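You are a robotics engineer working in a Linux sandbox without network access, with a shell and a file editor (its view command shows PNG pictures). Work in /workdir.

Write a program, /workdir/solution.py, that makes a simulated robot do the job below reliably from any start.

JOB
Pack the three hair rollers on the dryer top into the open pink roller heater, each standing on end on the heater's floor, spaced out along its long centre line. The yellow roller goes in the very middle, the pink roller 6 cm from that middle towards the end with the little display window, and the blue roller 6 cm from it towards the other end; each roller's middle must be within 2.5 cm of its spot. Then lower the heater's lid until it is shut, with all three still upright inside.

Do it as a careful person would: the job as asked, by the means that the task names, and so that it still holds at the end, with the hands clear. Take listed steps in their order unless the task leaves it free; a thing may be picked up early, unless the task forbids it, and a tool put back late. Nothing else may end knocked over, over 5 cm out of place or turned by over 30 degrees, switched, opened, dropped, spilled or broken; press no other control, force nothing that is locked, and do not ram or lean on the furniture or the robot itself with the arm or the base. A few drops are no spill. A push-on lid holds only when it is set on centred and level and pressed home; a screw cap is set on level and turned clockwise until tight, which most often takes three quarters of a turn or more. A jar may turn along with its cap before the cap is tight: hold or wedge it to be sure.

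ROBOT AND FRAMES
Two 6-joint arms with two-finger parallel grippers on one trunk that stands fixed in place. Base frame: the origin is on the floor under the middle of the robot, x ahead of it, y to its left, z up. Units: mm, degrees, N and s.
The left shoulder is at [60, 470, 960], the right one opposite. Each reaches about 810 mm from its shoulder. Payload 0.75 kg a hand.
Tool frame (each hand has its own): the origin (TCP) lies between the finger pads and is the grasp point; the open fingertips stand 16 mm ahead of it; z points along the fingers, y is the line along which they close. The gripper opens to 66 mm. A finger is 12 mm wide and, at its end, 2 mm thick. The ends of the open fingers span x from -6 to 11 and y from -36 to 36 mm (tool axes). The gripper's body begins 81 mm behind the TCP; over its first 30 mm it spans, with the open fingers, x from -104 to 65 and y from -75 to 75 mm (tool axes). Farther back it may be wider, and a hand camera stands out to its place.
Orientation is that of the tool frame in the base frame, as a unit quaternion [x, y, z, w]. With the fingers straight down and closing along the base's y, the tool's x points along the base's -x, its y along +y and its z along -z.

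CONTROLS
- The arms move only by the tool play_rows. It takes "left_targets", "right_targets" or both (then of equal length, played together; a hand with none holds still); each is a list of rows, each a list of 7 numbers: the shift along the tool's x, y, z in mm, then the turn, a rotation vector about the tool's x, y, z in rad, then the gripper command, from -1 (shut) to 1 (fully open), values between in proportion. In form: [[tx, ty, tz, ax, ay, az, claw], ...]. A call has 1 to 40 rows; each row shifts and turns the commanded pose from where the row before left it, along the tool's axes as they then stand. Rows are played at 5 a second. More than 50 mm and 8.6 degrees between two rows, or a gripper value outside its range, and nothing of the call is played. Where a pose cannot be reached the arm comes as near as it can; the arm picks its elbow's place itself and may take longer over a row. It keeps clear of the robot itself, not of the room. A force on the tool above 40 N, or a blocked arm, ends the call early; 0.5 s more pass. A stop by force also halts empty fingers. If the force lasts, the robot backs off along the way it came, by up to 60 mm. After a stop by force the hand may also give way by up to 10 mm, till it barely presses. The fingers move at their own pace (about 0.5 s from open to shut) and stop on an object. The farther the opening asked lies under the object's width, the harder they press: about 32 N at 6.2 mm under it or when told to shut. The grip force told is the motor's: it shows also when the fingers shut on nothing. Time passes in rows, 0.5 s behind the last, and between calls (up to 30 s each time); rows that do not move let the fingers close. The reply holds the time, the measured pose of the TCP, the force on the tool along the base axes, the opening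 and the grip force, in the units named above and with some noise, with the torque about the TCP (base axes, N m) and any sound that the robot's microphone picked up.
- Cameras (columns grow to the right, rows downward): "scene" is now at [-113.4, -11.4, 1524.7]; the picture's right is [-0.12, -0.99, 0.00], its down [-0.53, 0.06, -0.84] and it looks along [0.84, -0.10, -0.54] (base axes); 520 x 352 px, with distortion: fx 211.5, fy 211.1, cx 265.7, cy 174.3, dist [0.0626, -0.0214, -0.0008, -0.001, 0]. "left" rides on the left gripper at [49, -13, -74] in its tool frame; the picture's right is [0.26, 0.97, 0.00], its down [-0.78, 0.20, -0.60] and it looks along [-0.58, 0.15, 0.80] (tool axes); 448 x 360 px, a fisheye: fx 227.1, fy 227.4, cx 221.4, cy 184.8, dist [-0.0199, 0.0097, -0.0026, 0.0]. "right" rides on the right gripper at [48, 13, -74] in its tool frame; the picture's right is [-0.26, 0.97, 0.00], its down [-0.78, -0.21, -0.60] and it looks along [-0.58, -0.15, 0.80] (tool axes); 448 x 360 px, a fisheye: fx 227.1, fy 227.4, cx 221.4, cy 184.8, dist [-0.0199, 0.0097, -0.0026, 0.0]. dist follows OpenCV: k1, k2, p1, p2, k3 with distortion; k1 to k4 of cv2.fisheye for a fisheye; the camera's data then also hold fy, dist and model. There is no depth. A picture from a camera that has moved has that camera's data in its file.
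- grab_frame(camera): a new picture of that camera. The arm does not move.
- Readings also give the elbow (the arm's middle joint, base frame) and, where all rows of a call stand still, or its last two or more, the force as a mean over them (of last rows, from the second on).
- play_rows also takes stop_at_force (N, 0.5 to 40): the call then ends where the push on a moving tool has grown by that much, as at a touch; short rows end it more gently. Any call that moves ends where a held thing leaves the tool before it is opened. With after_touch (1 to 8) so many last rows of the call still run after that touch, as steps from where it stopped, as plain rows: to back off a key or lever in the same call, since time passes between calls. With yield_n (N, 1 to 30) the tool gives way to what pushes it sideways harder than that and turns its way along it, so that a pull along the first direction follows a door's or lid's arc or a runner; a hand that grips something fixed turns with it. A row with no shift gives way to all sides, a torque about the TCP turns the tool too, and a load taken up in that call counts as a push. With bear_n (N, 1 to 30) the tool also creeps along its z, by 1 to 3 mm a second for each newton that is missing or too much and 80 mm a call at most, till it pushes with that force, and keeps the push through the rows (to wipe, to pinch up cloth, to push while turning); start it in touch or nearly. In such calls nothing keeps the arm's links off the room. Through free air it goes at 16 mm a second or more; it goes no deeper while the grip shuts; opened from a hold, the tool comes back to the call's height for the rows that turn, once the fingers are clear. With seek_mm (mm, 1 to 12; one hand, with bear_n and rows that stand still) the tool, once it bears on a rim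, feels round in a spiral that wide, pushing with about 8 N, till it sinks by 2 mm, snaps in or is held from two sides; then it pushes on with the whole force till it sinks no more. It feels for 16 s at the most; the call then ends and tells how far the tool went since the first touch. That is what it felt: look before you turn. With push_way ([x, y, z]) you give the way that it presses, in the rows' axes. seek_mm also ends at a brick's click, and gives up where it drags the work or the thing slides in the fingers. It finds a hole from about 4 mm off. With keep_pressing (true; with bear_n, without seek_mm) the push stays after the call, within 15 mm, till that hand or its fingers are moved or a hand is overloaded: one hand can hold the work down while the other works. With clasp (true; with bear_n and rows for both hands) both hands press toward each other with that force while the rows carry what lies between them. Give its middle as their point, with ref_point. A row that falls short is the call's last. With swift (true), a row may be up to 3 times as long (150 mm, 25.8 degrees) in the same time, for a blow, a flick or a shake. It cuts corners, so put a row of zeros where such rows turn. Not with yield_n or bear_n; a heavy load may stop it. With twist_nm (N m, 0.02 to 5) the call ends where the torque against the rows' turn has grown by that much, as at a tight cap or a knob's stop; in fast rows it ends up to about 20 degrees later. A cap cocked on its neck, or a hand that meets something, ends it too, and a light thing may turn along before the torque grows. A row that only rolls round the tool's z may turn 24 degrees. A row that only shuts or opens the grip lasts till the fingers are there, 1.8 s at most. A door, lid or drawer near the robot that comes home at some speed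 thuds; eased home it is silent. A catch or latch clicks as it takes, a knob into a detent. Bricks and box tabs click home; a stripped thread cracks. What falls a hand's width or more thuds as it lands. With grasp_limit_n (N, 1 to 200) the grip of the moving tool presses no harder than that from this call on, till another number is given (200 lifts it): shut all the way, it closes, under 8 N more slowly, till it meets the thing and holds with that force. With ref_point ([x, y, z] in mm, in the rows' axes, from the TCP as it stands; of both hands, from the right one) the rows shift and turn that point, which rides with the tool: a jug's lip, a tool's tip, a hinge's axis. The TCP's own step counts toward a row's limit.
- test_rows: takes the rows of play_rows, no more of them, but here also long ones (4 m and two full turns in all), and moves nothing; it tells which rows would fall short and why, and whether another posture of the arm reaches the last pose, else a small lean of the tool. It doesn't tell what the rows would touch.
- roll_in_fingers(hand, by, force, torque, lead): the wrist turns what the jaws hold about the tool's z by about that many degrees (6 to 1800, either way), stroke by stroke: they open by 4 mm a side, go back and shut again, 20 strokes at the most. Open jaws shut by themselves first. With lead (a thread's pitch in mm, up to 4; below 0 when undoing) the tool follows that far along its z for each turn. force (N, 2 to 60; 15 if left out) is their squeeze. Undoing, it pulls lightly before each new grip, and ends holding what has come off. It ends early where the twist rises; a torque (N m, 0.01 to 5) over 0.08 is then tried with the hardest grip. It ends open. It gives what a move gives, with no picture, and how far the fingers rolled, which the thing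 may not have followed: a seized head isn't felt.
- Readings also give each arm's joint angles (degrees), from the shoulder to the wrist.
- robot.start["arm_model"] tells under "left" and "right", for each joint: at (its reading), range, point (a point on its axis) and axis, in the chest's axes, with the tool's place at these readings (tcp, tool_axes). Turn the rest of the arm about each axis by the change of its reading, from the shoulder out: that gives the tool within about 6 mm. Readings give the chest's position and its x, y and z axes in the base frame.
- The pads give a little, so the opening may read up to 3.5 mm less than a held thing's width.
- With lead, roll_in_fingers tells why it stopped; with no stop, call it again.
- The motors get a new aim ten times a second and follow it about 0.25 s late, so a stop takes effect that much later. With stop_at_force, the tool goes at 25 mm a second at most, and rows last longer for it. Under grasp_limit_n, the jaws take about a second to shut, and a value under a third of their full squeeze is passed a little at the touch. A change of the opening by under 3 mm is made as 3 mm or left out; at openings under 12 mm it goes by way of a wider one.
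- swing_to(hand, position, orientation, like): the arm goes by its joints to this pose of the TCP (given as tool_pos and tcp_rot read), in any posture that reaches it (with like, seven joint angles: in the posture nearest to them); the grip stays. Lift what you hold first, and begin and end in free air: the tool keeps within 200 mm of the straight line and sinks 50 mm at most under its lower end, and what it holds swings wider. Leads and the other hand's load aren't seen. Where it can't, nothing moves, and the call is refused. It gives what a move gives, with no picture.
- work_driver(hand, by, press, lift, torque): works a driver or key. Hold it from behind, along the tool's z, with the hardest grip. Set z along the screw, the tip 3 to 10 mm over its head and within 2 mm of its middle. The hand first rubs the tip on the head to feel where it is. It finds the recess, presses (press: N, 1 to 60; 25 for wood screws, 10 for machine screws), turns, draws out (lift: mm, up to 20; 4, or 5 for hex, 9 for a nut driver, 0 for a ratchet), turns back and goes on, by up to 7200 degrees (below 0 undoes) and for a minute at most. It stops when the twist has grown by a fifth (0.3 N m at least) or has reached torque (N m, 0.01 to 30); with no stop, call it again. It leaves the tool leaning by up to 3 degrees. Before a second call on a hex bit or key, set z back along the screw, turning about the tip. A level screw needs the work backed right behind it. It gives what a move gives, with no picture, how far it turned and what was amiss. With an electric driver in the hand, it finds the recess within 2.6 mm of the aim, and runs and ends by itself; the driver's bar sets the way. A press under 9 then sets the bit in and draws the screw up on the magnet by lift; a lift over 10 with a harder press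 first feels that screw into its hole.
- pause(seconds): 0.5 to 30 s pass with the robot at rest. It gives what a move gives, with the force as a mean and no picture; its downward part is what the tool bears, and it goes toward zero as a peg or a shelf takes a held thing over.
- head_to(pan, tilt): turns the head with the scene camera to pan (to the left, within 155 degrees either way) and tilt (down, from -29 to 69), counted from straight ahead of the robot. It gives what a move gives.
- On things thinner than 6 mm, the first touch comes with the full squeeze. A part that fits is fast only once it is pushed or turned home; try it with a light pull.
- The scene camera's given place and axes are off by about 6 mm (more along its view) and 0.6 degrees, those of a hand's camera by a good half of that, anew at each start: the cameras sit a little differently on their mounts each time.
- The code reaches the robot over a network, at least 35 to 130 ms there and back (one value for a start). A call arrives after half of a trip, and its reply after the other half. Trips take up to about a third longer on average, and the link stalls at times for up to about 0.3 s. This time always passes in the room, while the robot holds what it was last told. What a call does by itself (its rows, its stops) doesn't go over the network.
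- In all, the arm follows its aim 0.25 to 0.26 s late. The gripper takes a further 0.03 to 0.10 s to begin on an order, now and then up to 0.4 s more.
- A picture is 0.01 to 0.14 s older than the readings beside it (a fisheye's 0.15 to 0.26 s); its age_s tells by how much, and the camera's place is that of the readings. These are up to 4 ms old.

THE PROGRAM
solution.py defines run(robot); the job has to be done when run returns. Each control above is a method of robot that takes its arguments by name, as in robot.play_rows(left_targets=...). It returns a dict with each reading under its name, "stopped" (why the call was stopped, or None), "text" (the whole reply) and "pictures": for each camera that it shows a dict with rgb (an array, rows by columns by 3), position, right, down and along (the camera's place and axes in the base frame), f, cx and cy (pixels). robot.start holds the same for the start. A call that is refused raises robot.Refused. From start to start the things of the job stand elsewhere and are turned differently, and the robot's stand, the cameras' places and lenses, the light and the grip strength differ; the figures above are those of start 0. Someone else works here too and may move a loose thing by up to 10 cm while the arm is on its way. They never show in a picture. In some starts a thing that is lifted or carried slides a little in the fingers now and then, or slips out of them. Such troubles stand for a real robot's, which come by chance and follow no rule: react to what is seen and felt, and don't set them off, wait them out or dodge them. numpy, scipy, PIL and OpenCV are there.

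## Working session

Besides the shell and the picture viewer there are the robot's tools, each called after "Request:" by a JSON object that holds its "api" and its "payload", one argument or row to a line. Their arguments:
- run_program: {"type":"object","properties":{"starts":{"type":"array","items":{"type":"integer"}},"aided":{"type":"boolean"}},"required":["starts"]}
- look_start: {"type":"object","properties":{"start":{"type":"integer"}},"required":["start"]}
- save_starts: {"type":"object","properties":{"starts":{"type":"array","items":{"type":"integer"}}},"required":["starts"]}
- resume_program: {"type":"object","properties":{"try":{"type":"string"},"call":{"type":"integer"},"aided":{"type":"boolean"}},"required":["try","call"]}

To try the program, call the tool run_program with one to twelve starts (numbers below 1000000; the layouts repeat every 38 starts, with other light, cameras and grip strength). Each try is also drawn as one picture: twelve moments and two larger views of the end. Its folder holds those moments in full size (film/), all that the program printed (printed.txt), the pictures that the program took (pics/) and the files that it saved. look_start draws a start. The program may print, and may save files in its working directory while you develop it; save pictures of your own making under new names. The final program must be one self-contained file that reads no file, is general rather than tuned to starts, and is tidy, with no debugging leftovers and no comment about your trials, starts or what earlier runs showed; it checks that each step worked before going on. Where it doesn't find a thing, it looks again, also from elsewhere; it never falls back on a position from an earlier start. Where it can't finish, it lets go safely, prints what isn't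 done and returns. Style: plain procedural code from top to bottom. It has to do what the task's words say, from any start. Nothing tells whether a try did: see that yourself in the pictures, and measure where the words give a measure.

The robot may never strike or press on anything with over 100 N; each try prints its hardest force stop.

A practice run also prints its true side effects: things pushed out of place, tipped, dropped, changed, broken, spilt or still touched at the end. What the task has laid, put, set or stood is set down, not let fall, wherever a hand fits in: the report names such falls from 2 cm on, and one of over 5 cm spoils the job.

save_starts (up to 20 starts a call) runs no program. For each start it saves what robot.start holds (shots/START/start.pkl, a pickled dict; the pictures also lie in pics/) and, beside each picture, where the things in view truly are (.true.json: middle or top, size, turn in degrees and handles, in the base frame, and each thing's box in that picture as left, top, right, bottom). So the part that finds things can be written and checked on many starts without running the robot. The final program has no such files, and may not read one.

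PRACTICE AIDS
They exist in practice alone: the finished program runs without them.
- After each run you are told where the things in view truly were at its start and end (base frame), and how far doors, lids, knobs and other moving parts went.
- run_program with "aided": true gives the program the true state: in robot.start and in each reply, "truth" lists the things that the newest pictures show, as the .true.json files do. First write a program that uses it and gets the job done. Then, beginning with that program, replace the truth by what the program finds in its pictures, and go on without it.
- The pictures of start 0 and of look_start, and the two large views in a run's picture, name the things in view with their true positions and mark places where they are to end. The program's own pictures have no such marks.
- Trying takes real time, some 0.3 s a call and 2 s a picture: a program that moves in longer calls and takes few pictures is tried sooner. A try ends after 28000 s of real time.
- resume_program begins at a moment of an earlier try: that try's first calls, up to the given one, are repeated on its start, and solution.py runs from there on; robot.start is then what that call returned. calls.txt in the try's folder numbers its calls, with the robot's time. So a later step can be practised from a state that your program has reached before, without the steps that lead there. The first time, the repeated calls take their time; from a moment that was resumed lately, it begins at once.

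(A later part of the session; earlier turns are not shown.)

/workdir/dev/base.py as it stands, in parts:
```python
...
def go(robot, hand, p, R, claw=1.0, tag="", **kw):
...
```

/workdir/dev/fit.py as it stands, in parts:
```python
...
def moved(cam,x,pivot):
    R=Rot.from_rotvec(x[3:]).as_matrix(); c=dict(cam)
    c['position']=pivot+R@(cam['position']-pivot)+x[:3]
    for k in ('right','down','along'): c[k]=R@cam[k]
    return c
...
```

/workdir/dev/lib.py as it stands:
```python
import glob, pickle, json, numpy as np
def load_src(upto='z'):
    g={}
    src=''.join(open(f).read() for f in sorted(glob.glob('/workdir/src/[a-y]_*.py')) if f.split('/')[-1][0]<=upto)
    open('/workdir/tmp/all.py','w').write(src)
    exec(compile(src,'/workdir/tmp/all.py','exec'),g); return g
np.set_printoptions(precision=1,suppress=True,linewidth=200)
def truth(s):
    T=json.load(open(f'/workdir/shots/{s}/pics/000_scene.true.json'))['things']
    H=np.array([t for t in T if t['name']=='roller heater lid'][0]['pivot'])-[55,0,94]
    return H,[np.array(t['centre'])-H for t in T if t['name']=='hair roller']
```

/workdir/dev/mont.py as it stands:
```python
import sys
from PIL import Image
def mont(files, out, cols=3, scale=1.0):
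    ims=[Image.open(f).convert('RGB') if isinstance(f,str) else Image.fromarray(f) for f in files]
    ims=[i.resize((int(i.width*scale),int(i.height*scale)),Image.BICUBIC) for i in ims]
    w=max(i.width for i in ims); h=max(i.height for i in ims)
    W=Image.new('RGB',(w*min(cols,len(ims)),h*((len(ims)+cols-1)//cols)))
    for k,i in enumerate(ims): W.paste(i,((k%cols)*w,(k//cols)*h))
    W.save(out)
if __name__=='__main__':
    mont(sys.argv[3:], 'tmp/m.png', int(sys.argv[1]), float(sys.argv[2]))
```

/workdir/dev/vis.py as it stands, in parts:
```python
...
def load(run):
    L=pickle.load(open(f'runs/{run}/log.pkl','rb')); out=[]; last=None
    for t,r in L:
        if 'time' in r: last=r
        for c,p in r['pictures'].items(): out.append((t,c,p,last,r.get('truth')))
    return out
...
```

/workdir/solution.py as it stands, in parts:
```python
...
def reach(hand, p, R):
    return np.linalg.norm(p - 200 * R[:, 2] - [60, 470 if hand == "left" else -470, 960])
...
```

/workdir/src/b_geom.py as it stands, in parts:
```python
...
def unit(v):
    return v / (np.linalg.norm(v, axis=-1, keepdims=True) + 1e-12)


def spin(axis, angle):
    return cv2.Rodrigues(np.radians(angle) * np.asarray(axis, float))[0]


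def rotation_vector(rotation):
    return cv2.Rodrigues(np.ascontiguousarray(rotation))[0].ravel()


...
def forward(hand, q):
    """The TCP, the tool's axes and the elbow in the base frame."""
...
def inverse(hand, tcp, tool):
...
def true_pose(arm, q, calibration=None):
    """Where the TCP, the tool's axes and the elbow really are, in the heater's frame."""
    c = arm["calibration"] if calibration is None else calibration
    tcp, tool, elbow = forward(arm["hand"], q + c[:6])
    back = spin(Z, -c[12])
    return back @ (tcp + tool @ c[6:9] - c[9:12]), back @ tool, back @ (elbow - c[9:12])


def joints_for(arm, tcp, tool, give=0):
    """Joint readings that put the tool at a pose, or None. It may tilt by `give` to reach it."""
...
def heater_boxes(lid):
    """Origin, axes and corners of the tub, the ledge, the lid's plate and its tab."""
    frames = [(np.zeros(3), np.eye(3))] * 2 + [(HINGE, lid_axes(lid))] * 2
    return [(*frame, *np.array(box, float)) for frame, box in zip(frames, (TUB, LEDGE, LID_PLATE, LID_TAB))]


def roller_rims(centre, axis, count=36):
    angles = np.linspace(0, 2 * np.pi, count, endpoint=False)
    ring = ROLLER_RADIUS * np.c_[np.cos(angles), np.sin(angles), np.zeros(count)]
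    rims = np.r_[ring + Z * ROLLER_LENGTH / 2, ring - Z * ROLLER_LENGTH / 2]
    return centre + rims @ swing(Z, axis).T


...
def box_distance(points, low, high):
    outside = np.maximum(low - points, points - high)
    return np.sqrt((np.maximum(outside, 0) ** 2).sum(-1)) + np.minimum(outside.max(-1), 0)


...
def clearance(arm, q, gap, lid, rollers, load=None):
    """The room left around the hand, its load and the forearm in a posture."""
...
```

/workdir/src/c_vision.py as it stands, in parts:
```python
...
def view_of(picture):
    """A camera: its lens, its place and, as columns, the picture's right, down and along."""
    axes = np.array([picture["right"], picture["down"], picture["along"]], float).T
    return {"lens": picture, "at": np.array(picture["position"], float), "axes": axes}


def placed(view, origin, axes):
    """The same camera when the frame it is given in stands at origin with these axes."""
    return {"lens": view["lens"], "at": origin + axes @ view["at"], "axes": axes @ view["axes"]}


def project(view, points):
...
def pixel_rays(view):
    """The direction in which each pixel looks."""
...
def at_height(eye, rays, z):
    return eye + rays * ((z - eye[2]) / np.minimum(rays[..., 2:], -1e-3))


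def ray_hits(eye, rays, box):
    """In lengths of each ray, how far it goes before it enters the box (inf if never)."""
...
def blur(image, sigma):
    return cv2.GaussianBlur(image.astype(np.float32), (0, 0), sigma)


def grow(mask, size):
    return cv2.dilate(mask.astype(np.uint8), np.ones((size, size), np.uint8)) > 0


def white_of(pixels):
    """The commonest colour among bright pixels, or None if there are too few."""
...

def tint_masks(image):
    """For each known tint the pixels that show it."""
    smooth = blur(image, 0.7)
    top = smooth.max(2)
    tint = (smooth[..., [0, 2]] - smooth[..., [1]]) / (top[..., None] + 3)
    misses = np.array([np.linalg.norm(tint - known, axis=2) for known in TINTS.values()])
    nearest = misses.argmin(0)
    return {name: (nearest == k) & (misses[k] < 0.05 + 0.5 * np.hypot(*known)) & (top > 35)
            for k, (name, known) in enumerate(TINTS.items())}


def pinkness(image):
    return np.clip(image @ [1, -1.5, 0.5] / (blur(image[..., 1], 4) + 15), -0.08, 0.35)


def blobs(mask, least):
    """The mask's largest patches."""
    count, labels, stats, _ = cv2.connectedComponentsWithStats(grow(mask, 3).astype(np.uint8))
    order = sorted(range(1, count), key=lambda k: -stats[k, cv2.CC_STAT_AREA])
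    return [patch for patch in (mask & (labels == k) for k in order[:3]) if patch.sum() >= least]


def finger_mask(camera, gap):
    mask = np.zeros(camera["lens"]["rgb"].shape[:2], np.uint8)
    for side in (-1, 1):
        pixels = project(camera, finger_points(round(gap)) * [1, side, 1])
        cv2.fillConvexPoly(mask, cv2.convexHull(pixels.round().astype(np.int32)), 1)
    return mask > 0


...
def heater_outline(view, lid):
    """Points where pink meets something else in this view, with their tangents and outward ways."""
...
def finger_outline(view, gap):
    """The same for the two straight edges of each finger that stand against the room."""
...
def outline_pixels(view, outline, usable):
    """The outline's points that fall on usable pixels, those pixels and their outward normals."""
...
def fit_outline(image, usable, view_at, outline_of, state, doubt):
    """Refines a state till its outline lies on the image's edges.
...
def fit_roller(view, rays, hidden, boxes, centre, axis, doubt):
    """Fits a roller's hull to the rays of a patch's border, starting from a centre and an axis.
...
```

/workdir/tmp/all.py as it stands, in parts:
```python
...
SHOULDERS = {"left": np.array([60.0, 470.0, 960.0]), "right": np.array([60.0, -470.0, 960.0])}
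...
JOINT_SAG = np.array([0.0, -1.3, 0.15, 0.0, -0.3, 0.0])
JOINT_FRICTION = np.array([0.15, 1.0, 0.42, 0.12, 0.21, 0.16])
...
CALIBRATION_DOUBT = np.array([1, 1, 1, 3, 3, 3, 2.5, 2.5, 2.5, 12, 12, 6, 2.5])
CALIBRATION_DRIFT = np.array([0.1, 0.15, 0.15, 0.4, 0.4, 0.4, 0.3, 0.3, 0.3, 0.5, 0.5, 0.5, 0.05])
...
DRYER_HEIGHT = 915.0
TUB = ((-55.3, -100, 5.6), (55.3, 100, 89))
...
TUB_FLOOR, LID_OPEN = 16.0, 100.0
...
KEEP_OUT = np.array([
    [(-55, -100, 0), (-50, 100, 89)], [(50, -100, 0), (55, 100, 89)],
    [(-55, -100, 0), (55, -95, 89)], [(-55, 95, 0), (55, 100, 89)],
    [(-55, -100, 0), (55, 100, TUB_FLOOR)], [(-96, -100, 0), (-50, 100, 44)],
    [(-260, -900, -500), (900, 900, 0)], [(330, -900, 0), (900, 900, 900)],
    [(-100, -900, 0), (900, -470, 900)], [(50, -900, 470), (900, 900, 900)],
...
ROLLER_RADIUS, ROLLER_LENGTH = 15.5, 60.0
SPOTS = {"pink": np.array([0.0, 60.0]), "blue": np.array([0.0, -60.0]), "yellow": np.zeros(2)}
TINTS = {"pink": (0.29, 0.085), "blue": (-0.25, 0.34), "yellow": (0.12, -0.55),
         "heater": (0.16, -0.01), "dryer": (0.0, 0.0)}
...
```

```bash
cd /workdir && cat > src/d_look.py <<'EOF'


# ---------------------------------------------------------------- finding things

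def border_rays(patch, rays):
    return rays[patch & grow(~patch, 3)]


def in_tub(centre):
    return abs(centre[0]) < 50 and abs(centre[1]) < 95


def on_dryer(centre):
    beside_heater = box_distance(centre[:2], np.array([-95, -100]), np.array([55, 100])) > 5
    return beside_heater and -260 < centre[0] < 340 and -470 < centre[1] < 400


def find_roller(view, rays, mask, hidden, lid):
    """The centre and axis of the roller that the mask shows, standing or lying, or None."""
    boxes = heater_boxes(lid)
    walls = [(np.zeros(3), np.eye(3), low, high) for low, high in KEEP_OUT[:4]] + boxes[1:]
    postures = [(Z, ROLLER_LENGTH / 2, [80, 80, 2.5, 0.5, 0.5, 0])]
    postures += [(spin(Z, heading) @ X, ROLLER_RADIUS, [80, 80, 2.5, 0, 0, 60]) for heading in (0, 60, 120)]
    best, least = None, 1.6
    for patch, (axis, height, doubt) in product(blobs(mask, 25), postures):
        if least < 0.8:
            break
        for floor, raised, allowed in ((0, 0, on_dryer), (TUB_FLOOR, 0.6 * height, in_tub)):
            guess = at_height(view["at"], unit(rays[patch].mean(0)), floor + height + raised) - Z * raised
            if np.abs(guess[:2]).max() > (130 if floor else 520):
                continue
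            centre, lie, miss, share = fit_roller(view, border_rays(patch, rays), hidden, walls,
                                                  guess, axis, np.array(doubt))
            miss += 0.3 * (axis is not Z)
            note("   try", patch.sum(), floor, axis, centre, lie.round(2), "%.2f %.2f" % (miss, share), level=2)  #DBG
            if miss < least and share > 0.35 and allowed(centre):
                best, least = (np.r_[centre[:2], floor + height], Z if axis is Z else lie), miss
                note("   z", centre[2] - floor - height, level=2)  #DBG
    return best


def note_rollers(job, view, masks, hidden):
    """Updates the places of the rollers that a picture shows, and returns their colours."""
    rays, seen = pixel_rays(view), []
    near = np.abs(at_height(view["at"], rays, ROLLER_LENGTH)[..., :2]).max(2) < 480
    for colour in SPOTS:
        if all(arm["holds"] != colour for arm in job["arms"].values()):
            found = find_roller(view, rays, masks[colour] & near, hidden, job["lid"])
            if found is not None:
                job["rollers"][colour] = found
                seen.append(colour)
    note("  saw", *[(c, *job["rollers"][c][0].round(1).tolist(), *([] if job["rollers"][c][1] is Z else job["rollers"][c][1].round(2).tolist())) for c in seen])  #DBG
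    return seen


def from_heater(view, heater):
    back = spin(Z, -heater[3])
    return placed(view, -back @ heater[:3], back)


def look_over_scene(job, picture):
    """Finds the heater and the rollers with the head camera. Returns the heater's place and yaw."""
    view = view_of(picture)
    rays = pixel_rays(view)
    ground = at_height(view["at"], rays, DRYER_HEIGHT)
    ahead = (ground[..., 0] > 250) & (np.abs(ground[..., 1]) < 600)
    white = white_of(picture["rgb"][ahead & (ground[..., 0] < 900)])
    if white is None:
        return None
    image = picture["rgb"] / white
    masks, pink = tint_masks(image), pinkness(image)
    usable = ~grow(masks["blue"] | masks["yellow"] | (blur(image.max(2), 1) < 30), 3)
    for patch in blobs((blur(pink, 1.5) > 0.08) & ahead & (ground[..., 0] < 1300) & usable, 500):
        middle = at_height(view["at"], unit(rays[patch].mean(0)), DRYER_HEIGHT + TUB[1][2])
        fits = [fit_outline(pink, usable, lambda state: from_heater(view, state),
                            lambda v: heater_outline(v, job["lid"]),
                            np.r_[middle[:2], DRYER_HEIGHT, yaw], np.diag([25, 25, 4, 10.0]) ** 2)
                for yaw in range(-80, 81, 20)]
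        heater, _, matched, shown = max(fits, key=lambda fit: fit[2])
        note("scene", heater, matched, shown)  #DBG
        if matched > max(60, 0.6 * shown):
            note_rollers(job, from_heater(view, heater), masks, np.zeros(pink.shape))
            return heater
    return None


def measure_mount(arm, picture):
    """Finds from the fingers' edges how far the hand camera sits off its given place."""
    camera = dict(arm["camera"], lens=picture)
    darkness = -0.35 * np.log(picture["rgb"].mean(2) + 60)
    mount, _, matched, shown = fit_outline(darkness, np.ones(darkness.shape), lambda s: placed(camera, s, np.eye(3)),
                                           lambda v: finger_outline(v, arm["gap"]), np.zeros(3), np.eye(3) * 2.8 ** 2)
    note("  mount", mount, matched, shown)  #DBG
    if matched > 0.6 * shown > 0:
        arm["mount"], arm["mount known"] = mount, True


def take_picture(job, arm):
    """A white-balanced hand picture, the camera in the tool's axes and the pixels that show nothing."""
    picture = job["robot"].grab_frame(camera=arm["hand"])["pictures"][arm["hand"]]
    if not arm["mount known"] and arm["holds"] is None and arm["gap"] > 40:
        measure_mount(arm, picture)
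    camera = placed(dict(arm["camera"], lens=picture), arm["mount"], np.eye(3))
    fingers = finger_mask(camera, arm["gap"])
    view = placed(camera, *true_pose(arm, arm["q"])[:2])
    rays = pixel_rays(view)
    ground = at_height(view["at"], rays, 0)
    heater = (np.zeros(3), np.eye(3), np.array([-110, -115, 0]), np.array([90, 115, 220]))
    bare = (np.abs(ground[..., :2] - [60, -100]) < [230, 330]).all(2) & np.isinf(ray_hits(view["at"], rays, heater))
    white = white_of(picture["rgb"][bare & ~fingers])
    if white is not None:
        arm["white"] = white
    return picture["rgb"] / arm["white"], camera, grow(fingers | (blur(picture["rgb"].max(2), 1.5) < 24), 5)


def look(job, arm):
    """Updates the arm's calibration, the rollers' places and its load. Returns what it saw."""
    image, camera, hidden = take_picture(job, arm)
    masks, seen = tint_masks(image), []
    rollers = [patch for colour in SPOTS for patch in blobs(masks[colour], 40)]
    usable = ~grow(np.any([hidden] + rollers, axis=0), 9)

    def view_at(calibration):
        return placed(camera, *true_pose(arm, arm["q"], calibration)[:2])

    change = np.abs(arm["q"] - arm["looked from"]).max() / 20
    doubt = arm["doubt"] + np.diag(CALIBRATION_DRIFT ** 2) * np.clip(change, 0.2, 2)
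    calibration, covariance, matched, shown = fit_outline(
        pinkness(image), usable, view_at, lambda v: heater_outline(v, job["lid"]), arm["calibration"], doubt)
    note("  look", arm["hand"], "%d/%d" % (matched, shown), "shift", true_pose(arm, arm["q"], calibration)[0] - true_pose(arm, arm["q"])[0], "cal", calibration)  #DBG
    if matched > max(25, 0.6 * shown):
        arm["calibration"], arm["doubt"], arm["looked from"] = calibration, covariance, arm["q"]
        seen.append("heater")
    if arm["holds"] is not None:
        for patch in blobs(masks[arm["holds"]], 400)[:1]:
            *load, miss, share = fit_roller(camera, border_rays(patch, pixel_rays(camera)), hidden, [],
                                            *arm["load"], np.array([8, 2, 8, 4, 15, 4]))
            note("  load", load[0], load[1].round(2), "lean %.1f miss %.2f share %.2f" % (np.degrees(np.arctan2(-load[1][0], -load[1][2])), miss, share))  #DBG
            if miss < 2.5 and share > 0.3:
                arm["load"] = tuple(load)
                seen.append("load")
        hidden = hidden | grow(masks[arm["holds"]], 5)
    seen += note_rollers(job, view_at(arm["calibration"]), masks, hidden)
    draw(job, arm, image, camera, view_at(arm["calibration"]), usable)  #DBG
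    return seen
EOF
cat > src/e_move.py <<'EOF'


# ---------------------------------------------------------------- moving

def tool_pose(reply, hand):
    x, y, z, w = reply[hand + "_tcp_rot"]
    half_turn = np.arctan2(np.linalg.norm([x, y, z]), w)
    return np.array(reply[hand + "_tool_pos"], float), spin(unit(np.array([x, y, z])), 2 * np.degrees(half_turn))


def new_arm(start, hand, heater):
    tcp, tool = tool_pose(start, hand)
    q = inverse(hand, tcp, tool)
    return {"hand": hand, "q": q, "home": q, "sent": (tcp, tool), "way": np.zeros(6),
            "friction": np.c_[JOINT_SAG, JOINT_FRICTION],
            "friction doubt": np.array([np.diag([0.5, 0.2 * f]) ** 2 for f in JOINT_FRICTION]),
            "gap": start[hand + "_finger_gap"], "claw": 1.0, "holds": None, "load": None,
            "camera": placed(view_of(start["pictures"][hand]), -tool.T @ tcp, tool.T),
            "mount": np.zeros(3), "mount known": False, "white": np.array([1.1, 1.0, 0.93]),
            "calibration": np.r_[np.zeros(9), heater], "doubt": np.diag(CALIBRATION_DOUBT ** 2), "looked from": q}


def play(job, arm, rows, **options):
    """Plays rows with the claw as it is and takes in the readings. Returns why it stopped, or None."""
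    hand = arm["hand"]
    rows = [[float(v) for v in (*row, arm["claw"])] for row in rows]
    for first in range(0, len(rows), 40):
        reply = job["robot"].play_rows(**{hand + "_targets": rows[first:first + 40]}, **options)
        arm["q"], arm["gap"] = inverse(hand, *tool_pose(reply, hand)), reply[hand + "_finger_gap"]
        job["last"] = reply  #DBG
        if reply["stopped"]:
            note("STOPPED", reply["stopped"], reply["text"])  #DBG
            arm["sent"] = forward(hand, arm["q"] + arm["friction"][:, 0])[:2]
            arm["friction doubt"][:, 0, 0] += JOINT_FRICTION ** 2 + 0.1
            return reply["stopped"]
    return None


def set_gap(job, arm, gap, **options):
    arm["claw"] = gap / 33.0 - 1
    play(job, arm, np.zeros((3, 6)), **options)
    note("  gap", gap, "->", arm["gap"], job["last"][arm["hand"] + "_grip_force"])  #DBG


def learn_friction(arm, lead, moved, distance):
    """Kalman update of each joint's sag and friction from how far its command leads its reading."""
    for joint, way in enumerate(arm["way"]):
        estimate, doubt, row = arm["friction"][joint], arm["friction doubt"][joint], np.array([1, way])
        doubt += np.diag([0.015 * distance + 0.02, 0.003 * distance * JOINT_FRICTION[joint]]) ** 2
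        surprise = lead[joint] - row @ estimate
        if way * moved[joint] > 0.12 or way * surprise > 0:
            gain = doubt @ row / (row @ doubt @ row + 0.04 ** 2)
            estimate += gain * surprise
            doubt -= np.outer(gain, row @ doubt)
            estimate[1] = np.clip(estimate[1], 0.5 * JOINT_FRICTION[joint], 1.7 * JOINT_FRICTION[joint])


def move(job, arm, path, pace=25.0, touching=False):
    """Goes through a list of postures, `pace` mm a row. Returns whether it got through unstopped.

    A joint only follows once its command leads it by its friction, so that lead is added in
    whichever way the joint has to go.
    """
    hand, start, here = arm["hand"], arm["q"], arm["q"]
    sag, friction = arm["friction"].T
    rows, turned_at = [], start.copy()
    for goal in path:
        way = np.where(np.abs(goal - here) > 0.06, np.sign(goal - here), arm["way"])
        turned_at = np.where(way == arm["way"], turned_at, here)
        lead = sag + way * friction * np.where(way == arm["way"], 1.0, 0.92)
        length = np.linalg.norm(forward(hand, goal)[0] - forward(hand, here)[0])
        steps = int(max(length / pace, 5 * np.abs(goal - here).max() / pace)) + 1
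        for q in np.linspace(here, goal, steps + 1)[int(np.all(way == arm["way"])):]:
            (tcp, tool), (next_tcp, next_tool, _) = arm["sent"], forward(hand, q + lead)
            turn = rotation_vector(tool.T @ next_tool)
            parts = int(max(np.linalg.norm(next_tcp - tcp) / 45, np.degrees(np.linalg.norm(turn)) / 8)) + 1
            for part in range(parts):
                axes = tool @ cv2.Rodrigues(turn * part / parts)[0]
                rows.append(np.r_[axes.T @ (next_tcp - tcp), turn] / parts)
            arm["sent"] = next_tcp, next_tool
        arm["way"], here = way, goal
    if play(job, arm, rows + [np.zeros(6)] * 2):
        return False
    note("  move", hand, len(rows), "t", job["last"]["time"], "at", true_pose(arm, arm["q"])[0], "err", true_pose(arm, arm["q"])[0] - true_pose(arm, here)[0], "dq", (arm["q"] - here).round(2).tolist(), "gap", arm["gap"], "F", job["last"][hand + "_contact_force"])  #DBG
    if not touching:
        learn_friction(arm, here + lead - arm["q"], arm["q"] - turned_at, np.abs(here - start)[:3].max())
    return True


def settle(job, arm, goal, tolerance=1.2):
    """Repeats small moves till the TCP has come to rest at the goal."""
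    for _ in range(4):
        if np.linalg.norm(forward(arm["hand"], goal)[0] - forward(arm["hand"], arm["q"])[0]) < tolerance:
            break
        if not move(job, arm, [goal], pace=8):
            return False
    return True


def straight(arm, start, end, tool, give=0):
    """Postures along a straight line, without its start, or None if it is out of reach."""
    steps = int(np.linalg.norm(end - start) / 15) + 2
    path = [joints_for(arm, tcp, tool, give) for tcp in np.linspace(start, end, steps)[1:]]
    return None if any(q is None for q in path) else path


def other_rollers(job, but=None):
    return [roller for colour, roller in job["rollers"].items() if colour != but]


def route_clearance(job, arm, route, enough):
    """The least room along a route; the search ends as soon as it is less than `enough`."""
    least = np.inf
    for a, b in zip(route, route[1:]):
        for q in np.linspace(a, b, int(np.abs((b - a) * [1, 1, 1, 0.4, 0.5, 0.3]).max() / 1.5) + 2)[1:]:
            least = min(least, clearance(arm, q, arm["gap"], job["lid"], other_rollers(job), arm["load"]))
            if least < enough:
                return least
    return least


def travel(job, arm, goal, margin=22):
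    """Goes to a posture by the shortest of a family of raised and drawn-back routes that is clear."""
    start = arm["q"]
    ends = [clearance(arm, q, arm["gap"], job["lid"], other_rollers(job), arm["load"]) for q in (start, goal)]
    routes = [[start, goal]]
    for rise, back, shares in product((0, 30, 60, 100, 160), (0, 40, 90, 160), ((0.5,), (0,), (1,), (0.2, 0.8), (0, 1))):
        route = [start]
        for share in shares:
            tcp, tool, _ = true_pose(arm, start + share * (goal - start))
            route.append(joints_for(arm, tcp + rise * Z - back * unit(tool[:, 2] * [1, 1, 0] + 0.2 * X), tool, 20))
        if all(q is not None for q in route):
            routes.append(route + [goal])
    routes.sort(key=lambda route: np.linalg.norm(np.diff([forward(arm["hand"], q)[0] for q in route], axis=0), axis=1).sum())
    for enough, route in product((min(margin, min(ends) - 2), min(margin / 3, min(ends) - 4)), routes):
        if route_clearance(job, arm, route, enough) >= enough:
            note("  travel", len(route) - 2, "vias, enough %.0f" % enough, np.array(ends))  #DBG
            return move(job, arm, route[1:])
    note("  NO ROUTE", np.array(ends))  #DBG
    return False
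EOF
cat > src/z_debug.py <<'EOF'


DEBUG = {"level": 1, "n": 0, "file": "log.txt"}
np.set_printoptions(precision=1, suppress=True, linewidth=220)


def note(*words, level=1):
    if level <= DEBUG["level"]:
        if DEBUG["file"]:
            with open(DEBUG["file"], "a") as f:
                print(*words, file=f)
        else:
            print(*words)


def draw(job, arm, image, camera, view, usable):
    im = cv2.resize((255 * np.clip(image / 255, 0, 1) ** 0.8).astype(np.uint8), None, fx=2, fy=2, interpolation=cv2.INTER_CUBIC)
    def dots(v, pts, col):
        if len(pts):
            for u in project(v, pts):
                if np.abs(u).max() < 2000:
                    cv2.circle(im, tuple(((u + .5) * 2).astype(int).tolist()), 1, col, -1)
    dots(view, outline_pixels(view, heater_outline(view, job["lid"]), usable.astype(np.float32))[0], (0, 160, 0))
    dots(camera, finger_outline(camera, arm["gap"])[0], (0, 255, 255))
    for c, r in job["rollers"].items():
        dots(view, roller_rims(*r, 24), (255, 0, 0))
    if arm["load"] is not None:
        dots(camera, roller_rims(*arm["load"], 24), (0, 0, 255))
    DEBUG["n"] += 1
    note("  (dbg %d)" % DEBUG["n"])
    cv2.imwrite(DEBUG.get("dir", "") + "dbg_%02d.jpg" % DEBUG["n"], im[..., ::-1])
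EOF
sed -i 's/\[a-y\]_/[a-z]_/; s/if f.split(.\/.)\[-1\]\[0\]<=upto/if f.split("\/")[-1][0]<=upto or "z_" in f/' dev/lib.py
cat > dev/t3.py <<'EOF'
import sys,time; sys.path.insert(0,'dev')
from lib import *; g=load_src('e'); globals().update(g)
DEBUG.update(file=None,dir='tmp/',level=0)
for s in range(38):
    d=pickle.load(open(f'shots/{s}/start.pkl','rb')); H,Rs=truth(s); t0=time.time()
    job={'arms':{},'rollers':{},'lid':100.}
    heater=look_over_scene(job,d['pictures']['scene'])
    out=[]
    for c,(p,a) in job['rollers'].items():
        k=min(Rs,key=lambda r:np.linalg.norm(r-p)) ; out.append(f"{c} {(p-k)[:2]}{'' if a is Z else ' LYING'}")
    M=pickle.load(open('tmp/mount.pkl','rb')); mm=[]
    for h in SHOULDERS:
        arm=new_arm(d,h,heater); measure_mount(arm,d['pictures'][h]); mm.append((arm['mount']-M[s,h][:3]) if arm['mount known'] else None)
    print(s,len(Rs),out,*mm,'%.1f'%(time.time()-t0))
EOF
python3 dev/t3.py
```

```text
0 2 ['pink [2.  1.4]', 'blue [ 1.6 -2.2]'] [ 0.1  0.1 -0.4] [-0.1  0.  -0.2] 0.9
1 2 ['pink [0.9 0.8]', 'blue [ 2.  -2.5]'] [ 0.1  0.1 -0.2] [ 0.2  0.1 -1.3] 0.9
2 3 ['pink [21.   3.5] LYING', 'blue [0.4 0.7]', 'yellow [-5.1  3.3]'] [ 0.1  0.  -0.4] [-0.5  0.4  1. ] 1.0
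3 2 ['pink [18.2  5.3] LYING', 'blue [ 2.8 -1.3]'] [ 0.1  0.1 -0.2] [-0.1  0.2 -0.1] 1.0
4 3 ['pink [1.7 1.2]', 'blue [ 1.4 -1.1]', 'yellow [ 1.8 -1.5]'] [-1.3 -0.7  4.8] None 0.5
5 2 ['pink [2.3 0.6]', 'blue [ 3.5 -1.8]'] [-0.3  0.3  0.7] [-1.1  0.6  2.7] 0.5
6 2 ['pink [2.1 1.9]', 'blue [ 1.6 -0.4]'] [ 0.1  0.  -0.2] [-0.  -0.  -0.1] 0.6
7 3 ['pink [2.3 0.8]', 'blue [ 1.9 -1.5]', 'yellow [ 0.8 -0.9]'] [-0.1  0.1  0.1] [-0.1  0.3  0.5] 1.0
8 3 ['pink [ 1.3 -0.1]', 'blue [ 1.  -0.8]', 'yellow [ 1.3 -0.4]'] [-0.1  0.3 -0.3] [ 0.   0.2 -0.2] 1.0
9 3 ['pink [ 1.9 -0.1]', 'blue [ 2.3 -2.6]'] [ 1.4 -2.  -5.1] [-0.1 -0.  -0.1] 0.8
10 2 ['pink [16.4  2.5] LYING', 'yellow [ 3.3 -0.3]'] [-0.7 -0.5  2.7] [-0.1  0.1 -0.2] 0.8
11 3 ['pink [2.2 0.6]', 'blue [0.7 0.1]', 'yellow [ 3.1 -1.1]'] [-0.4 -0.3  1. ] [ 0.  -0.1 -0.1] 0.6
12 3 ['pink [19.8  5.5] LYING', 'blue [ 0.7 -0.7]', 'yellow [2.9 0.9]'] None [-0.   0.1 -0.1] 1.1
13 3 ['pink [ 3.2 -1. ]', 'blue [ 1.4 -0.8]', 'yellow [25.9 -4.2] LYING'] [-0.   0.  -0.3] [-0.1 -0.2  0.3] 0.9
14 3 ['pink [3.2 0.3]', 'blue [ 1.2 -1.4]', 'yellow [-0.1 -0.2]'] [ 0.1 -0.3  0.1] [-0.2  0.2 -0.5] 1.0
15 3 ['pink [1.  1.9]', 'blue [ 1.4 -2.3]', 'yellow [ 2.5 -1.9]'] None [-0.3 -0.4  0.7] 0.6
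16 3 ['pink [2.7 1.5]', 'blue [ 1.9 -0.6]', 'yellow [ 1.7 -0.2]'] [-0.7  0.9  1.6] [-0.1 -0.1 -0.4] 1.1
17 3 ['pink [19.3  4.3] LYING', 'blue [ 0.5 -2.3]', 'yellow [ 3.4 -3.1]'] [ 0.1  0.1 -0.4] [-0.  -0.  -0.2] 0.7
18 3 ['pink [1.8 0.3]', 'blue [ 2.3 -0.7]', 'yellow [1.2 0.2]'] [ 2.5 -2.3 -4.7] [-0.1  0.2  0.2] 0.6
19 3 ['pink [18.   3.5] LYING', 'blue [ 1.1 -0.6]'] [-0.   0.1 -0.3] [ 0.   0.1 -0.1] 0.7
20 2 ['pink [1.8 1.3]', 'blue [ 1.  -0.6]'] [ 0.1  0.1 -0.3] [ 0.  -0.6  0.5] 0.5
21 3 ['pink [1.1 0.8]', 'blue [ 1.8 -1. ]'] [ 0.   0.1 -0.4] [-0.7 -0.9  2.1] 0.5
22 3 ['pink [2.6 1.3]', 'blue [0.1 0.6]', 'yellow [-0.3  1.5]'] [ 0.  -0.  -0.1] [ 0.1 -0.  -0.4] 0.6
23 3 ['blue [1.4 1.1]', 'yellow [-0.2  3. ]'] [-0.6 -0.5  2.5] [ 0.9 -0.4 -2.8] 0.5
24 3 ['pink [3.2 1.3]', 'blue [ 3.6 -1.1]', 'yellow [2.7 0.8]'] [-0.   0.1 -0.3] [-0.2 -0.4  0.4] 1.0
25 2 ['pink [19.   8.3] LYING', 'blue [ 1.2 -0.5]'] [-0.  -0.  -0.5] [-0.   0.  -0.3] 0.6
26 3 ['pink [16.8  6.2] LYING', 'blue [ 3.  -1.2]', 'yellow [ 6.  -1.5]'] [-0.   0.1 -0.3] [ 0.  -0.  -0.4] 0.6
27 2 ['pink [16.8  5.8] LYING', 'blue [ 1.4 -1.5]'] [ 0.   0.1 -0.4] [-0.1  0.2  0.1] 0.6
28 3 ['pink [2.  0.4]', 'blue [-1.7 -1. ]', 'yellow [ 2.4 -2. ]'] [ 0.   0.1 -0.2] [-0.   0.2  0.1] 0.5
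29 3 ['pink [20.1  7.1] LYING', 'blue [1.4 0.1]', 'yellow [1.2 1.4]'] [ 0.   0.  -0.4] [-0.   0.  -0.2] 1.0
30 3 ['pink [2.5 0.4]', 'blue [ 1.5 -0.4]', 'yellow [0.3 1.8]'] [-0.   0.1 -0.4] [-0.8 -0.8  2.2] 0.9
31 3 ['pink [16.8  6.9] LYING', 'blue [ 2.1 -0.9]', 'yellow [0.3 0.8]'] [0.9 6.5 3.8] [ 0.   0.5 -0.8] 1.0
32 3 ['pink [3.8 1.8]', 'blue [1.9 0.3]'] None [ 0.   0.  -0.1] 0.8
33 3 ['pink [ 4.8 -1. ]', 'blue [2.4 0.6]'] [ 0.   0.  -0.1] [ 0.2 -0.  -0.7] 0.9
34 3 ['pink [17.7  3.3] LYING', 'blue [ 4.4 -4. ]', 'yellow [ 4.6 -4. ]'] [-0.   0.1 -0. ] [ 0.2 -0.1 -0.7] 0.7
35 3 ['pink [2.1 0.6]', 'blue [1.5 0. ]', 'yellow [ 1.7 -0.9]'] [ 0.   0.1 -0.3] [ 0.3 -0.4 -1.1] 0.9
36 3 ['pink [17.3  7.8] LYING', 'blue [ 2.7 -1.5]'] [ 0.   0.1 -0.3] [ 0.  -0.1 -0.2] 0.9
37 3 ['pink [2.7 0.9]', 'blue [ 2.9 -1.8]', 'yellow [ 3.1 -3.4]'] [ 0.1  0.1 -0.3] [ 0.1 -0.1 -0.1] 1.0
```

```bash
cd /workdir && cat > dev/t4.py <<'EOF'
import sys,time; sys.path.insert(0,'dev')
from lib import *; g=load_src('e'); globals().update(g)
from mont import mont
ims=[]
for s in (2,3,10,13,23,25,26,31,34,36,0,8):
    d=pickle.load(open(f'shots/{s}/start.pkl','rb')); H,Rs=truth(s)
    pic=d['pictures']['scene']; view=view_of(pic); rays=pixel_rays(view); G=at_height(view['at'],rays,DRYER_HEIGHT)
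    near=(G[...,0]>250)&(G[...,0]<900)&(np.abs(G[...,1])<500)
    image=pic['rgb']/white_of(pic['rgb'][near]); masks=tint_masks(image)
    r=max(Rs,key=lambda r:r[1]); u,v=project(view,(r+H)[None])[0].round().astype(int)
    a=np.clip(image,0,255).astype(np.uint8)[v-22:v+22,u-18:u+18]; b=a.copy(); b[masks['pink'][v-22:v+22,u-18:u+18]]=(255,0,0)
    ims.append(np.hstack([a,b]))
mont([cv2.resize(i,None,fx=4,fy=4,interpolation=cv2.INTER_NEAREST) for i in ims],'tmp/a.png',4,1)
ims=[]
for s,h in ((4,'left'),(4,'right'),(9,'left'),(18,'left'),(31,'left'),(12,'left')):
    d=pickle.load(open(f'shots/{s}/start.pkl','rb')); ims.append(d['pictures'][h]['rgb'])
mont(ims,'tmp/b.png',3,.8)
EOF
python3 dev/t4.py
```

```text
(no output)
```

View /workdir/tmp/a.png

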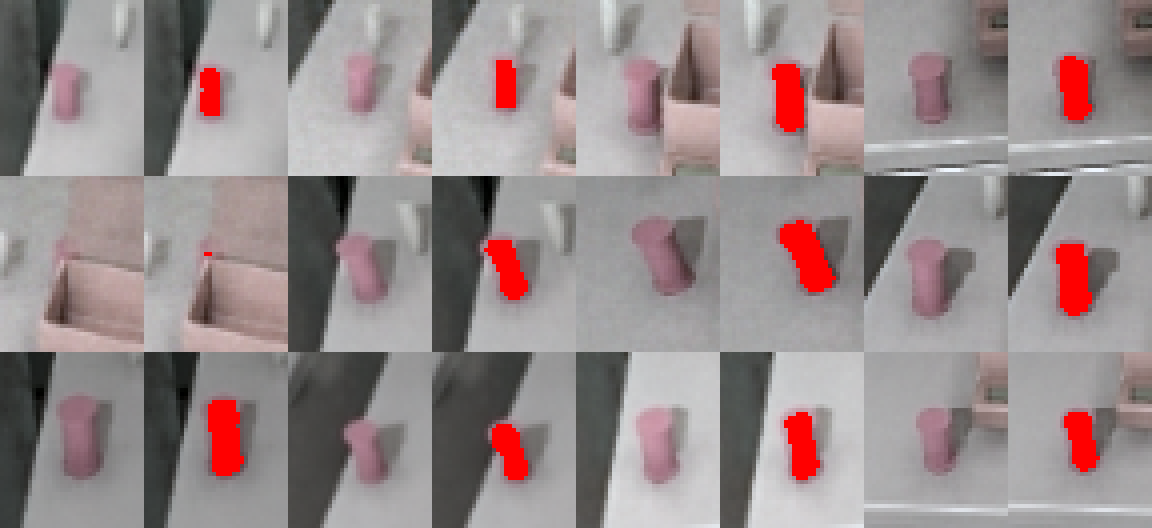

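View /workdir/tmp/b.png

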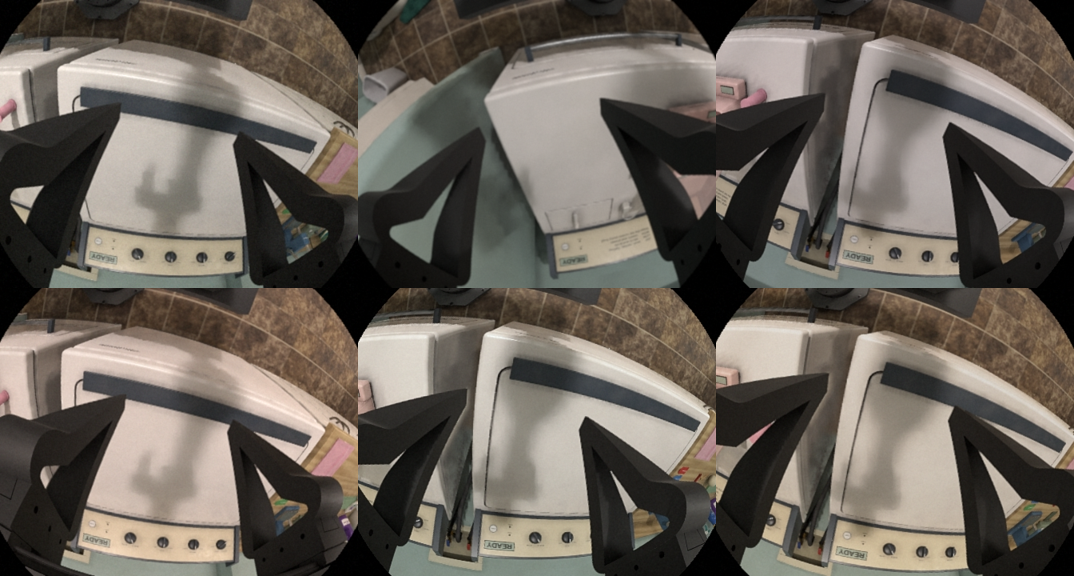

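```bash
cd /workdir && python3 - <<'EOF'
s=open('src/c_vision.py').read()
a=s.index('def tint_masks'); b=s.index('def pinkness')
s=s[:a]+'''def tint_masks(image):
    """For each roller the pixels of its colour, out to where its tint has fallen by half."""
    smooth = blur(image, 0.7)
    top = smooth.max(2)
    tint = (smooth[..., [0, 2]] - smooth[..., [1]]) / (top[..., None] + 3)
    misses = {name: np.linalg.norm(tint - known, axis=2) for name, known in TINTS.items()}
    least, masks = np.min(list(misses.values()), axis=0), {}
    for colour in SPOTS:
        full = np.hypot(*TINTS[colour])
        core = (misses[colour] == least) & (least < 0.05 + 0.5 * full) & (top > 35)
        core = cv2.morphologyEx(core.astype(np.uint8), cv2.MORPH_OPEN, np.ones((2, 2), np.uint8))
        strength = (tint @ TINTS[colour] / full).astype(np.float32)
        background = np.maximum(cv2.erode(strength, np.ones((5, 5), np.uint8)), 0)
        masks[colour] = grow(core, 5) & (strength > (background + 0.9 * full) / 2) & (top > 25)
    return masks


'''+s[b:]
open('src/c_vision.py','w').write(s)
EOF
cat > dev/t5.py <<'EOF'
import sys,time; sys.path.insert(0,'dev')
from lib import *; g=load_src('e'); globals().update(g)
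DEBUG.update(file=None,dir='tmp/',level=int(sys.argv[1]))
M=pickle.load(open('tmp/mount.pkl','rb'))
class Fake:
    def grab_frame(self,camera): return self.r
for run in sys.argv[2:]:
    s=int(run.split('start')[1]); d=pickle.load(open(f'shots/{s}/start.pkl','rb')); H,Rs=truth(s)
    L=pickle.load(open(f'runs/{run}/log.pkl','rb'))
    job={'arms':{},'rollers':{},'lid':100.,'robot':Fake()}
    heater=look_over_scene(job,d['pictures']['scene'])
    job['arms']={h:new_arm(d,h,heater) for h in SHOULDERS}
    for tag,r in L:
        if 'time' in r: last=r
        for h in r['pictures']:
            if h=='scene': continue
            arm=job['arms'][h]; arm['q']=inverse(h,*tool_pose(last,h)); arm['gap']=last[h+'_finger_gap']; job['robot'].r=r
            arm['mount known']=False; arm['gap']+=0
            if arm['gap']>20: measure_mount(arm,r['pictures'][h])
            ok=arm['mount known']; arm['mount known']=True
            t0=time.time(); p0=true_pose(arm,arm['q'])[0]; seen=look(job,arm); Rs=[np.array(t['centre'])-H for t in r['truth'] if t['name']=='hair roller']
            out=[]
            for c in seen:
                if c in SPOTS:
                    p,a=job['rollers'][c]; k=min(Rs,key=lambda r:np.linalg.norm(r-p)); out.append(f"{c[0]}{(p-k)[:2]}{'' if a is Z else ' LYING'}")
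            print(s,h[0],DEBUG['n'],'m',arm['mount']-M[s,h][:3],'' if ok else 'X','heater' in seen,true_pose(arm,arm['q'])[0]-p0,*out,'%.1f'%(time.time()-t0))
EOF
python3 dev/t3.py | cut -c1-100 | grep -c LYING;  python3 dev/t5.py 0 006_start1 006_start14 006_start9 006_start20
```

```text
1
1 r 1 m [ 0.2  0.1 -0.4]  True [  5.4 -15.7   0.9] p[-1.   0.4] b[1.9 0.1] 0.8
1 r 2 m [ 0.2  0.1 -0.3]  True [2.2 1.2 1.7] p[-1.7 -5.6] b[-0.4  1.3] 1.5
1 r 3 m [ 0.2  0.1 -0.4]  True [-0.1  0.3  0.6] 1.4
1 r 4 m [ 0.2  0.1 -0.4]  True [0.3 0.5 0.3] b[ 1.  -3.9] 1.3
1 r 5 m [ 0.4  0.3 -1. ]  True [-0.4 -0.1 -0.2] p[-2.3 -6.1] 0.6
1 r 6 m [ 0.2  0.1 -0.5]  True [0.8 0.6 0. ] p[-0.4 -5.3] 0.5
1 r 7 m [ 0.3  0.2 -0.6]  True [ 0.6 -0.4 -0.1] p[0.6 6.8] 1.0
1 r 8 m [ 0.2  0.1 -0.5]  True [-0.3  0.1  0.4] p[ 0.8 13.2] b[-0.6 -0.8] y[ 0.3 -1. ] 0.3
1 r 9 m [ 0.4  0.1 -1.2]  True [-0.2  0.9 -0.1] p[-1.6  5.3] y[0.5 1. ] 0.3
1 r 10 m [ 0.2  0.1 -0.3]  True [ 0.1 -0.   0. ] p[0.4 2.4] 0.5
1 l 11 m [ 0.1  0.1 -0.3]  True [11.  -6.  -1.9] b[ 0.5 -8.6] 1.4
1 l 12 m [ 0.1  0.1 -0.3]  True [-0.8 -0.3  0.6] p[-0.1  1.5] 0.3
1 l 13 m [ 0.2  0.1 -0.5]  True [ 0.1 -0.6  0.8] p[3.  5.3] y[-1.8 -5.2] 0.3
14 r 14 m [-0.3  0.2  0.1]  True [ 2.4 -0.7  1.8] p[-1.8 -2. ] b[-0.5  0.3] y[-2.5 -1.2] 0.6
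14 r 15 m [-0.4  0.2  0.1]  True [-2.7  0.2 -1.3] p[-2.2 -3.5] b[-1.  -0.1] y[-0.7 -0.5] 0.4
14 r 16 m [-0.4  0.2  0.2]  True [-0.4 -0.4 -1.1] p[-2.1 -3.8] b[ 0.  -0.3] 2.0
14 r 17 m [-0.3  0.2  0. ]  True [ 0.4 -0.  -0.1] b[ 0.3 -0.8] 0.4
14 r 18 m [-0.5  0.1  0.4]  True [-0.8 -0.4  0.6] p[-1.5 -1.7] 1.9
14 r 19 m [-0.4  0.2  0.2]  True [ 0.3  0.5 -0.5] p[-0.2  0.9] b[-1.   0.1] y[-1.4 -0.2] 0.3
14 r 20 m [-0.4  0.2  0.2]  True [-0.5 -0.1 -0.1] p[0.4 0.3] b[-0.6 -0.7] y[0.9 0.4] 0.3
14 r 21 m [-0.2  0.2 -0.3]  True [ 0.2  0.1 -0.3] b[-0.6  0.1] y[-1.1 -1. ] 1.7
14 r 22 m [-0.4  0.2  0.1]  True [ 0.4 -0.3  0.2] p[-1.9 -4.3] b[-0.3 -0.1] y[ 0.8 -0.5] 0.3
14 l 23 m [ 0.4 -0.3 -0.7]  True [ 0.6 -1.3 -2.9] p[-0.7  0.6] 1.0
14 l 24 m [ 0.3 -0.3 -0.3]  True [-2.1 -3.4  1.5] p[-0.2  0.2] b[ 1.  -2.1] 0.2
14 l 25 m [ 0.3 -0.3 -0.4]  True [-0.3 -0.6 -0.1] p[-1.3 -2.2] b[ 0.4 -0.5] 0.2
14 l 26 m [ 0.3 -0.3 -0.5]  True [0.8 0.  0.3] b[ 1.  -1.9] 0.4
14 l 27 m [ 0.4 -0.3 -0.5]  True [-0.4 -0.6 -0.3] p[-3.1  0.2] 0.7
14 l 28 m [ 0.3 -0.3 -0.4]  True [-0.1  0.3 -0.7] p[-2.4  2.5] 0.8
14 l 29 m [ 0.4 -0.3 -0.8]  True [ 0.1 -1.1 -0.4] p[0.3 1.8] 0.3
14 l 30 m [ 0.3 -0.3 -0.3]  True [-1.   0.4 -0.4] p[-0.5 -0.1] b[ 0.7 -1.7] 0.3
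9 r 31 m [ 0.   0.1 -0.2]  True [ 2.2 -5.7 -1.6] b[-0.3 -0.9] 0.4
9 r 32 m [-0.   0.1 -0.3]  True [ 1.4 -1.8 -0.5] p[-0.7 -0.8] b[-0.3 -0.6] 0.3
9 r 33 m [ 0.   0.1 -0.3]  True [-0.2 -0.8  0.3] b[ 1.6 -0. ] 0.8
9 r 34 m [ 0.1  0.1 -0.6]  True [-0.2  0.2 -0. ] b[0.5 0.3] y[8.5 3.2] 0.3
9 r 35 m [ 0.1  0.1 -0.5]  True [0.3 0.1 0.1] b[-1.2 -1.1] y[ 9.2 13.6] 0.3
9 r 36 m [-0.   0.1 -0.3]  True [ 0.1 -0.4 -0.5] p[-2.5 -4.1] b[-0.2 -0.2] 0.2
9 l 37 m [ 1.9 -1.3 -5.9]  True [ -1.9 -10.4  -0.8] p[-2.1  1. ] 0.4
9 l 38 m [ 1.9 -1.3 -5.9]  True [ 2.2  2.8 -0.5] p[-2.3 -0.8] 0.4
9 l 39 m [ 1.9 -1.3 -6. ]  True [ 0.2  0.2 -0.4] p[-1.6 -1.5] b[ 1.7 -2.1] 0.2
9 l 40 m [ 1.9 -1.2 -6. ]  True [-0.5  1.7  0.4] p[-2.  -1.9] b[ 0.9 -0.5] 0.2
9 l 41 m [ 1.9 -1.3 -5.8]  True [ 0.5 -2.   0.4] 1.0
9 l 42 m [ 1.8 -1.2 -5.7]  True [-0.4  0.2 -0.7] p[0.2 0.4] 0.4
9 l 43 m [ 1.9 -1.3 -5.8]  True [-0.5 -1.2 -0.1] p[-2.7  0.3] 0.4
9 l 44 m [ 1.9 -1.3 -5.7]  True [-0.9  0.1 -0.6] p[-2.9  2.6] 0.4
9 l 45 m [ 1.9 -1.3 -5.9]  True [-0.4 -1.4 -0.4] p[1.  3.7] y[ 1.3 -4. ] 1.4
9 l 46 m [ 1.9 -1.3 -5.9]  True [1.  1.4 0.6] p[-1.7 -0.7] 0.4
20 r 47 m [ 0.1 -0.5  0.1]  True [ 0.8 -5.  -4.4] p[-1.3  1.2] b[ 0.2 -0.4] 0.8
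20 r 48 m [ 0.1 -0.4  0.1]  True [-5.4  5.   0.1] p[-0.4 -0.8] b[0.1 0.1] 0.4
20 r 49 m [ 0.1 -0.5  0.2]  True [-0.3  0.6  0.6] b[ 0.5 -0.6] 0.9
20 r 50 m [ 0.1 -0.5  0. ]  True [ 0.4 -0.4  0.6] b[-0.1 -0.7] 0.3
20 r 51 m [-0.6 -0.9  2. ]  True [-2.9 -0.2  1. ] p[-0.7 -0.6] b[-0.2  0.4] 0.5
20 r 52 m [ 0.1 -0.4  0.1]  True [ 1.3  0.9 -1.6] p[-0.3 -0.2] b[-0.9  0.6] 0.2
20 r 53 m [-0.  -0.5  0.3]  True [ 1.4  1.  -0.4] p[-0.9 -0.3] b[ 2.1 -0.7] 0.5
20 r 54 m [ 0.1 -0.5  0.1]  True [-0.1  0.8  0.6] p[-0.3  4.2] b[-1.2 -0.1] y[10.8  4. ] 0.3
20 r 55 m [-0.  -0.4  0.6]  True [0.1 0.3 0.2] p[-0.6  2. ] b[-1.1 -0.3] y[ 9.8 13.3] 0.3
20 r 56 m [ 0.1 -0.4  0.1]  True [ 0.1 -1.8 -1. ] b[-0.2  0.1] 0.3
20 l 57 m [ 0.3  0.  -0.9]  True [-4.3 -0.  -3.9] p[-1.4  0.2] 1.5
20 l 58 m [ 0.3  0.1 -0.9]  True [-1.4  0.1  0.3] p[-0.2  1.4] 0.4
20 l 59 m [ 0.4  0.1 -1. ]  True [-0.2 -0.5  1.1] p[-30.7 -22.8] LYING y[-0.2 -2.3] 0.8
```

```bash
cd /workdir && python3 -c "
import pickle,numpy as np; M=pickle.load(open('tmp/mount.pkl','rb')); print(M[9,'left'])" && python3 dev/mont.py 2 0.7 tmp/dbg_38.jpg tmp/dbg_59.jpg tmp/dbg_35.jpg tmp/dbg_08.jpg
```

```text
[-4.03624874e+00  5.47648542e+00  6.15699318e+00 -4.60023112e-03
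 -8.90008348e-05  4.44351980e-03]
```

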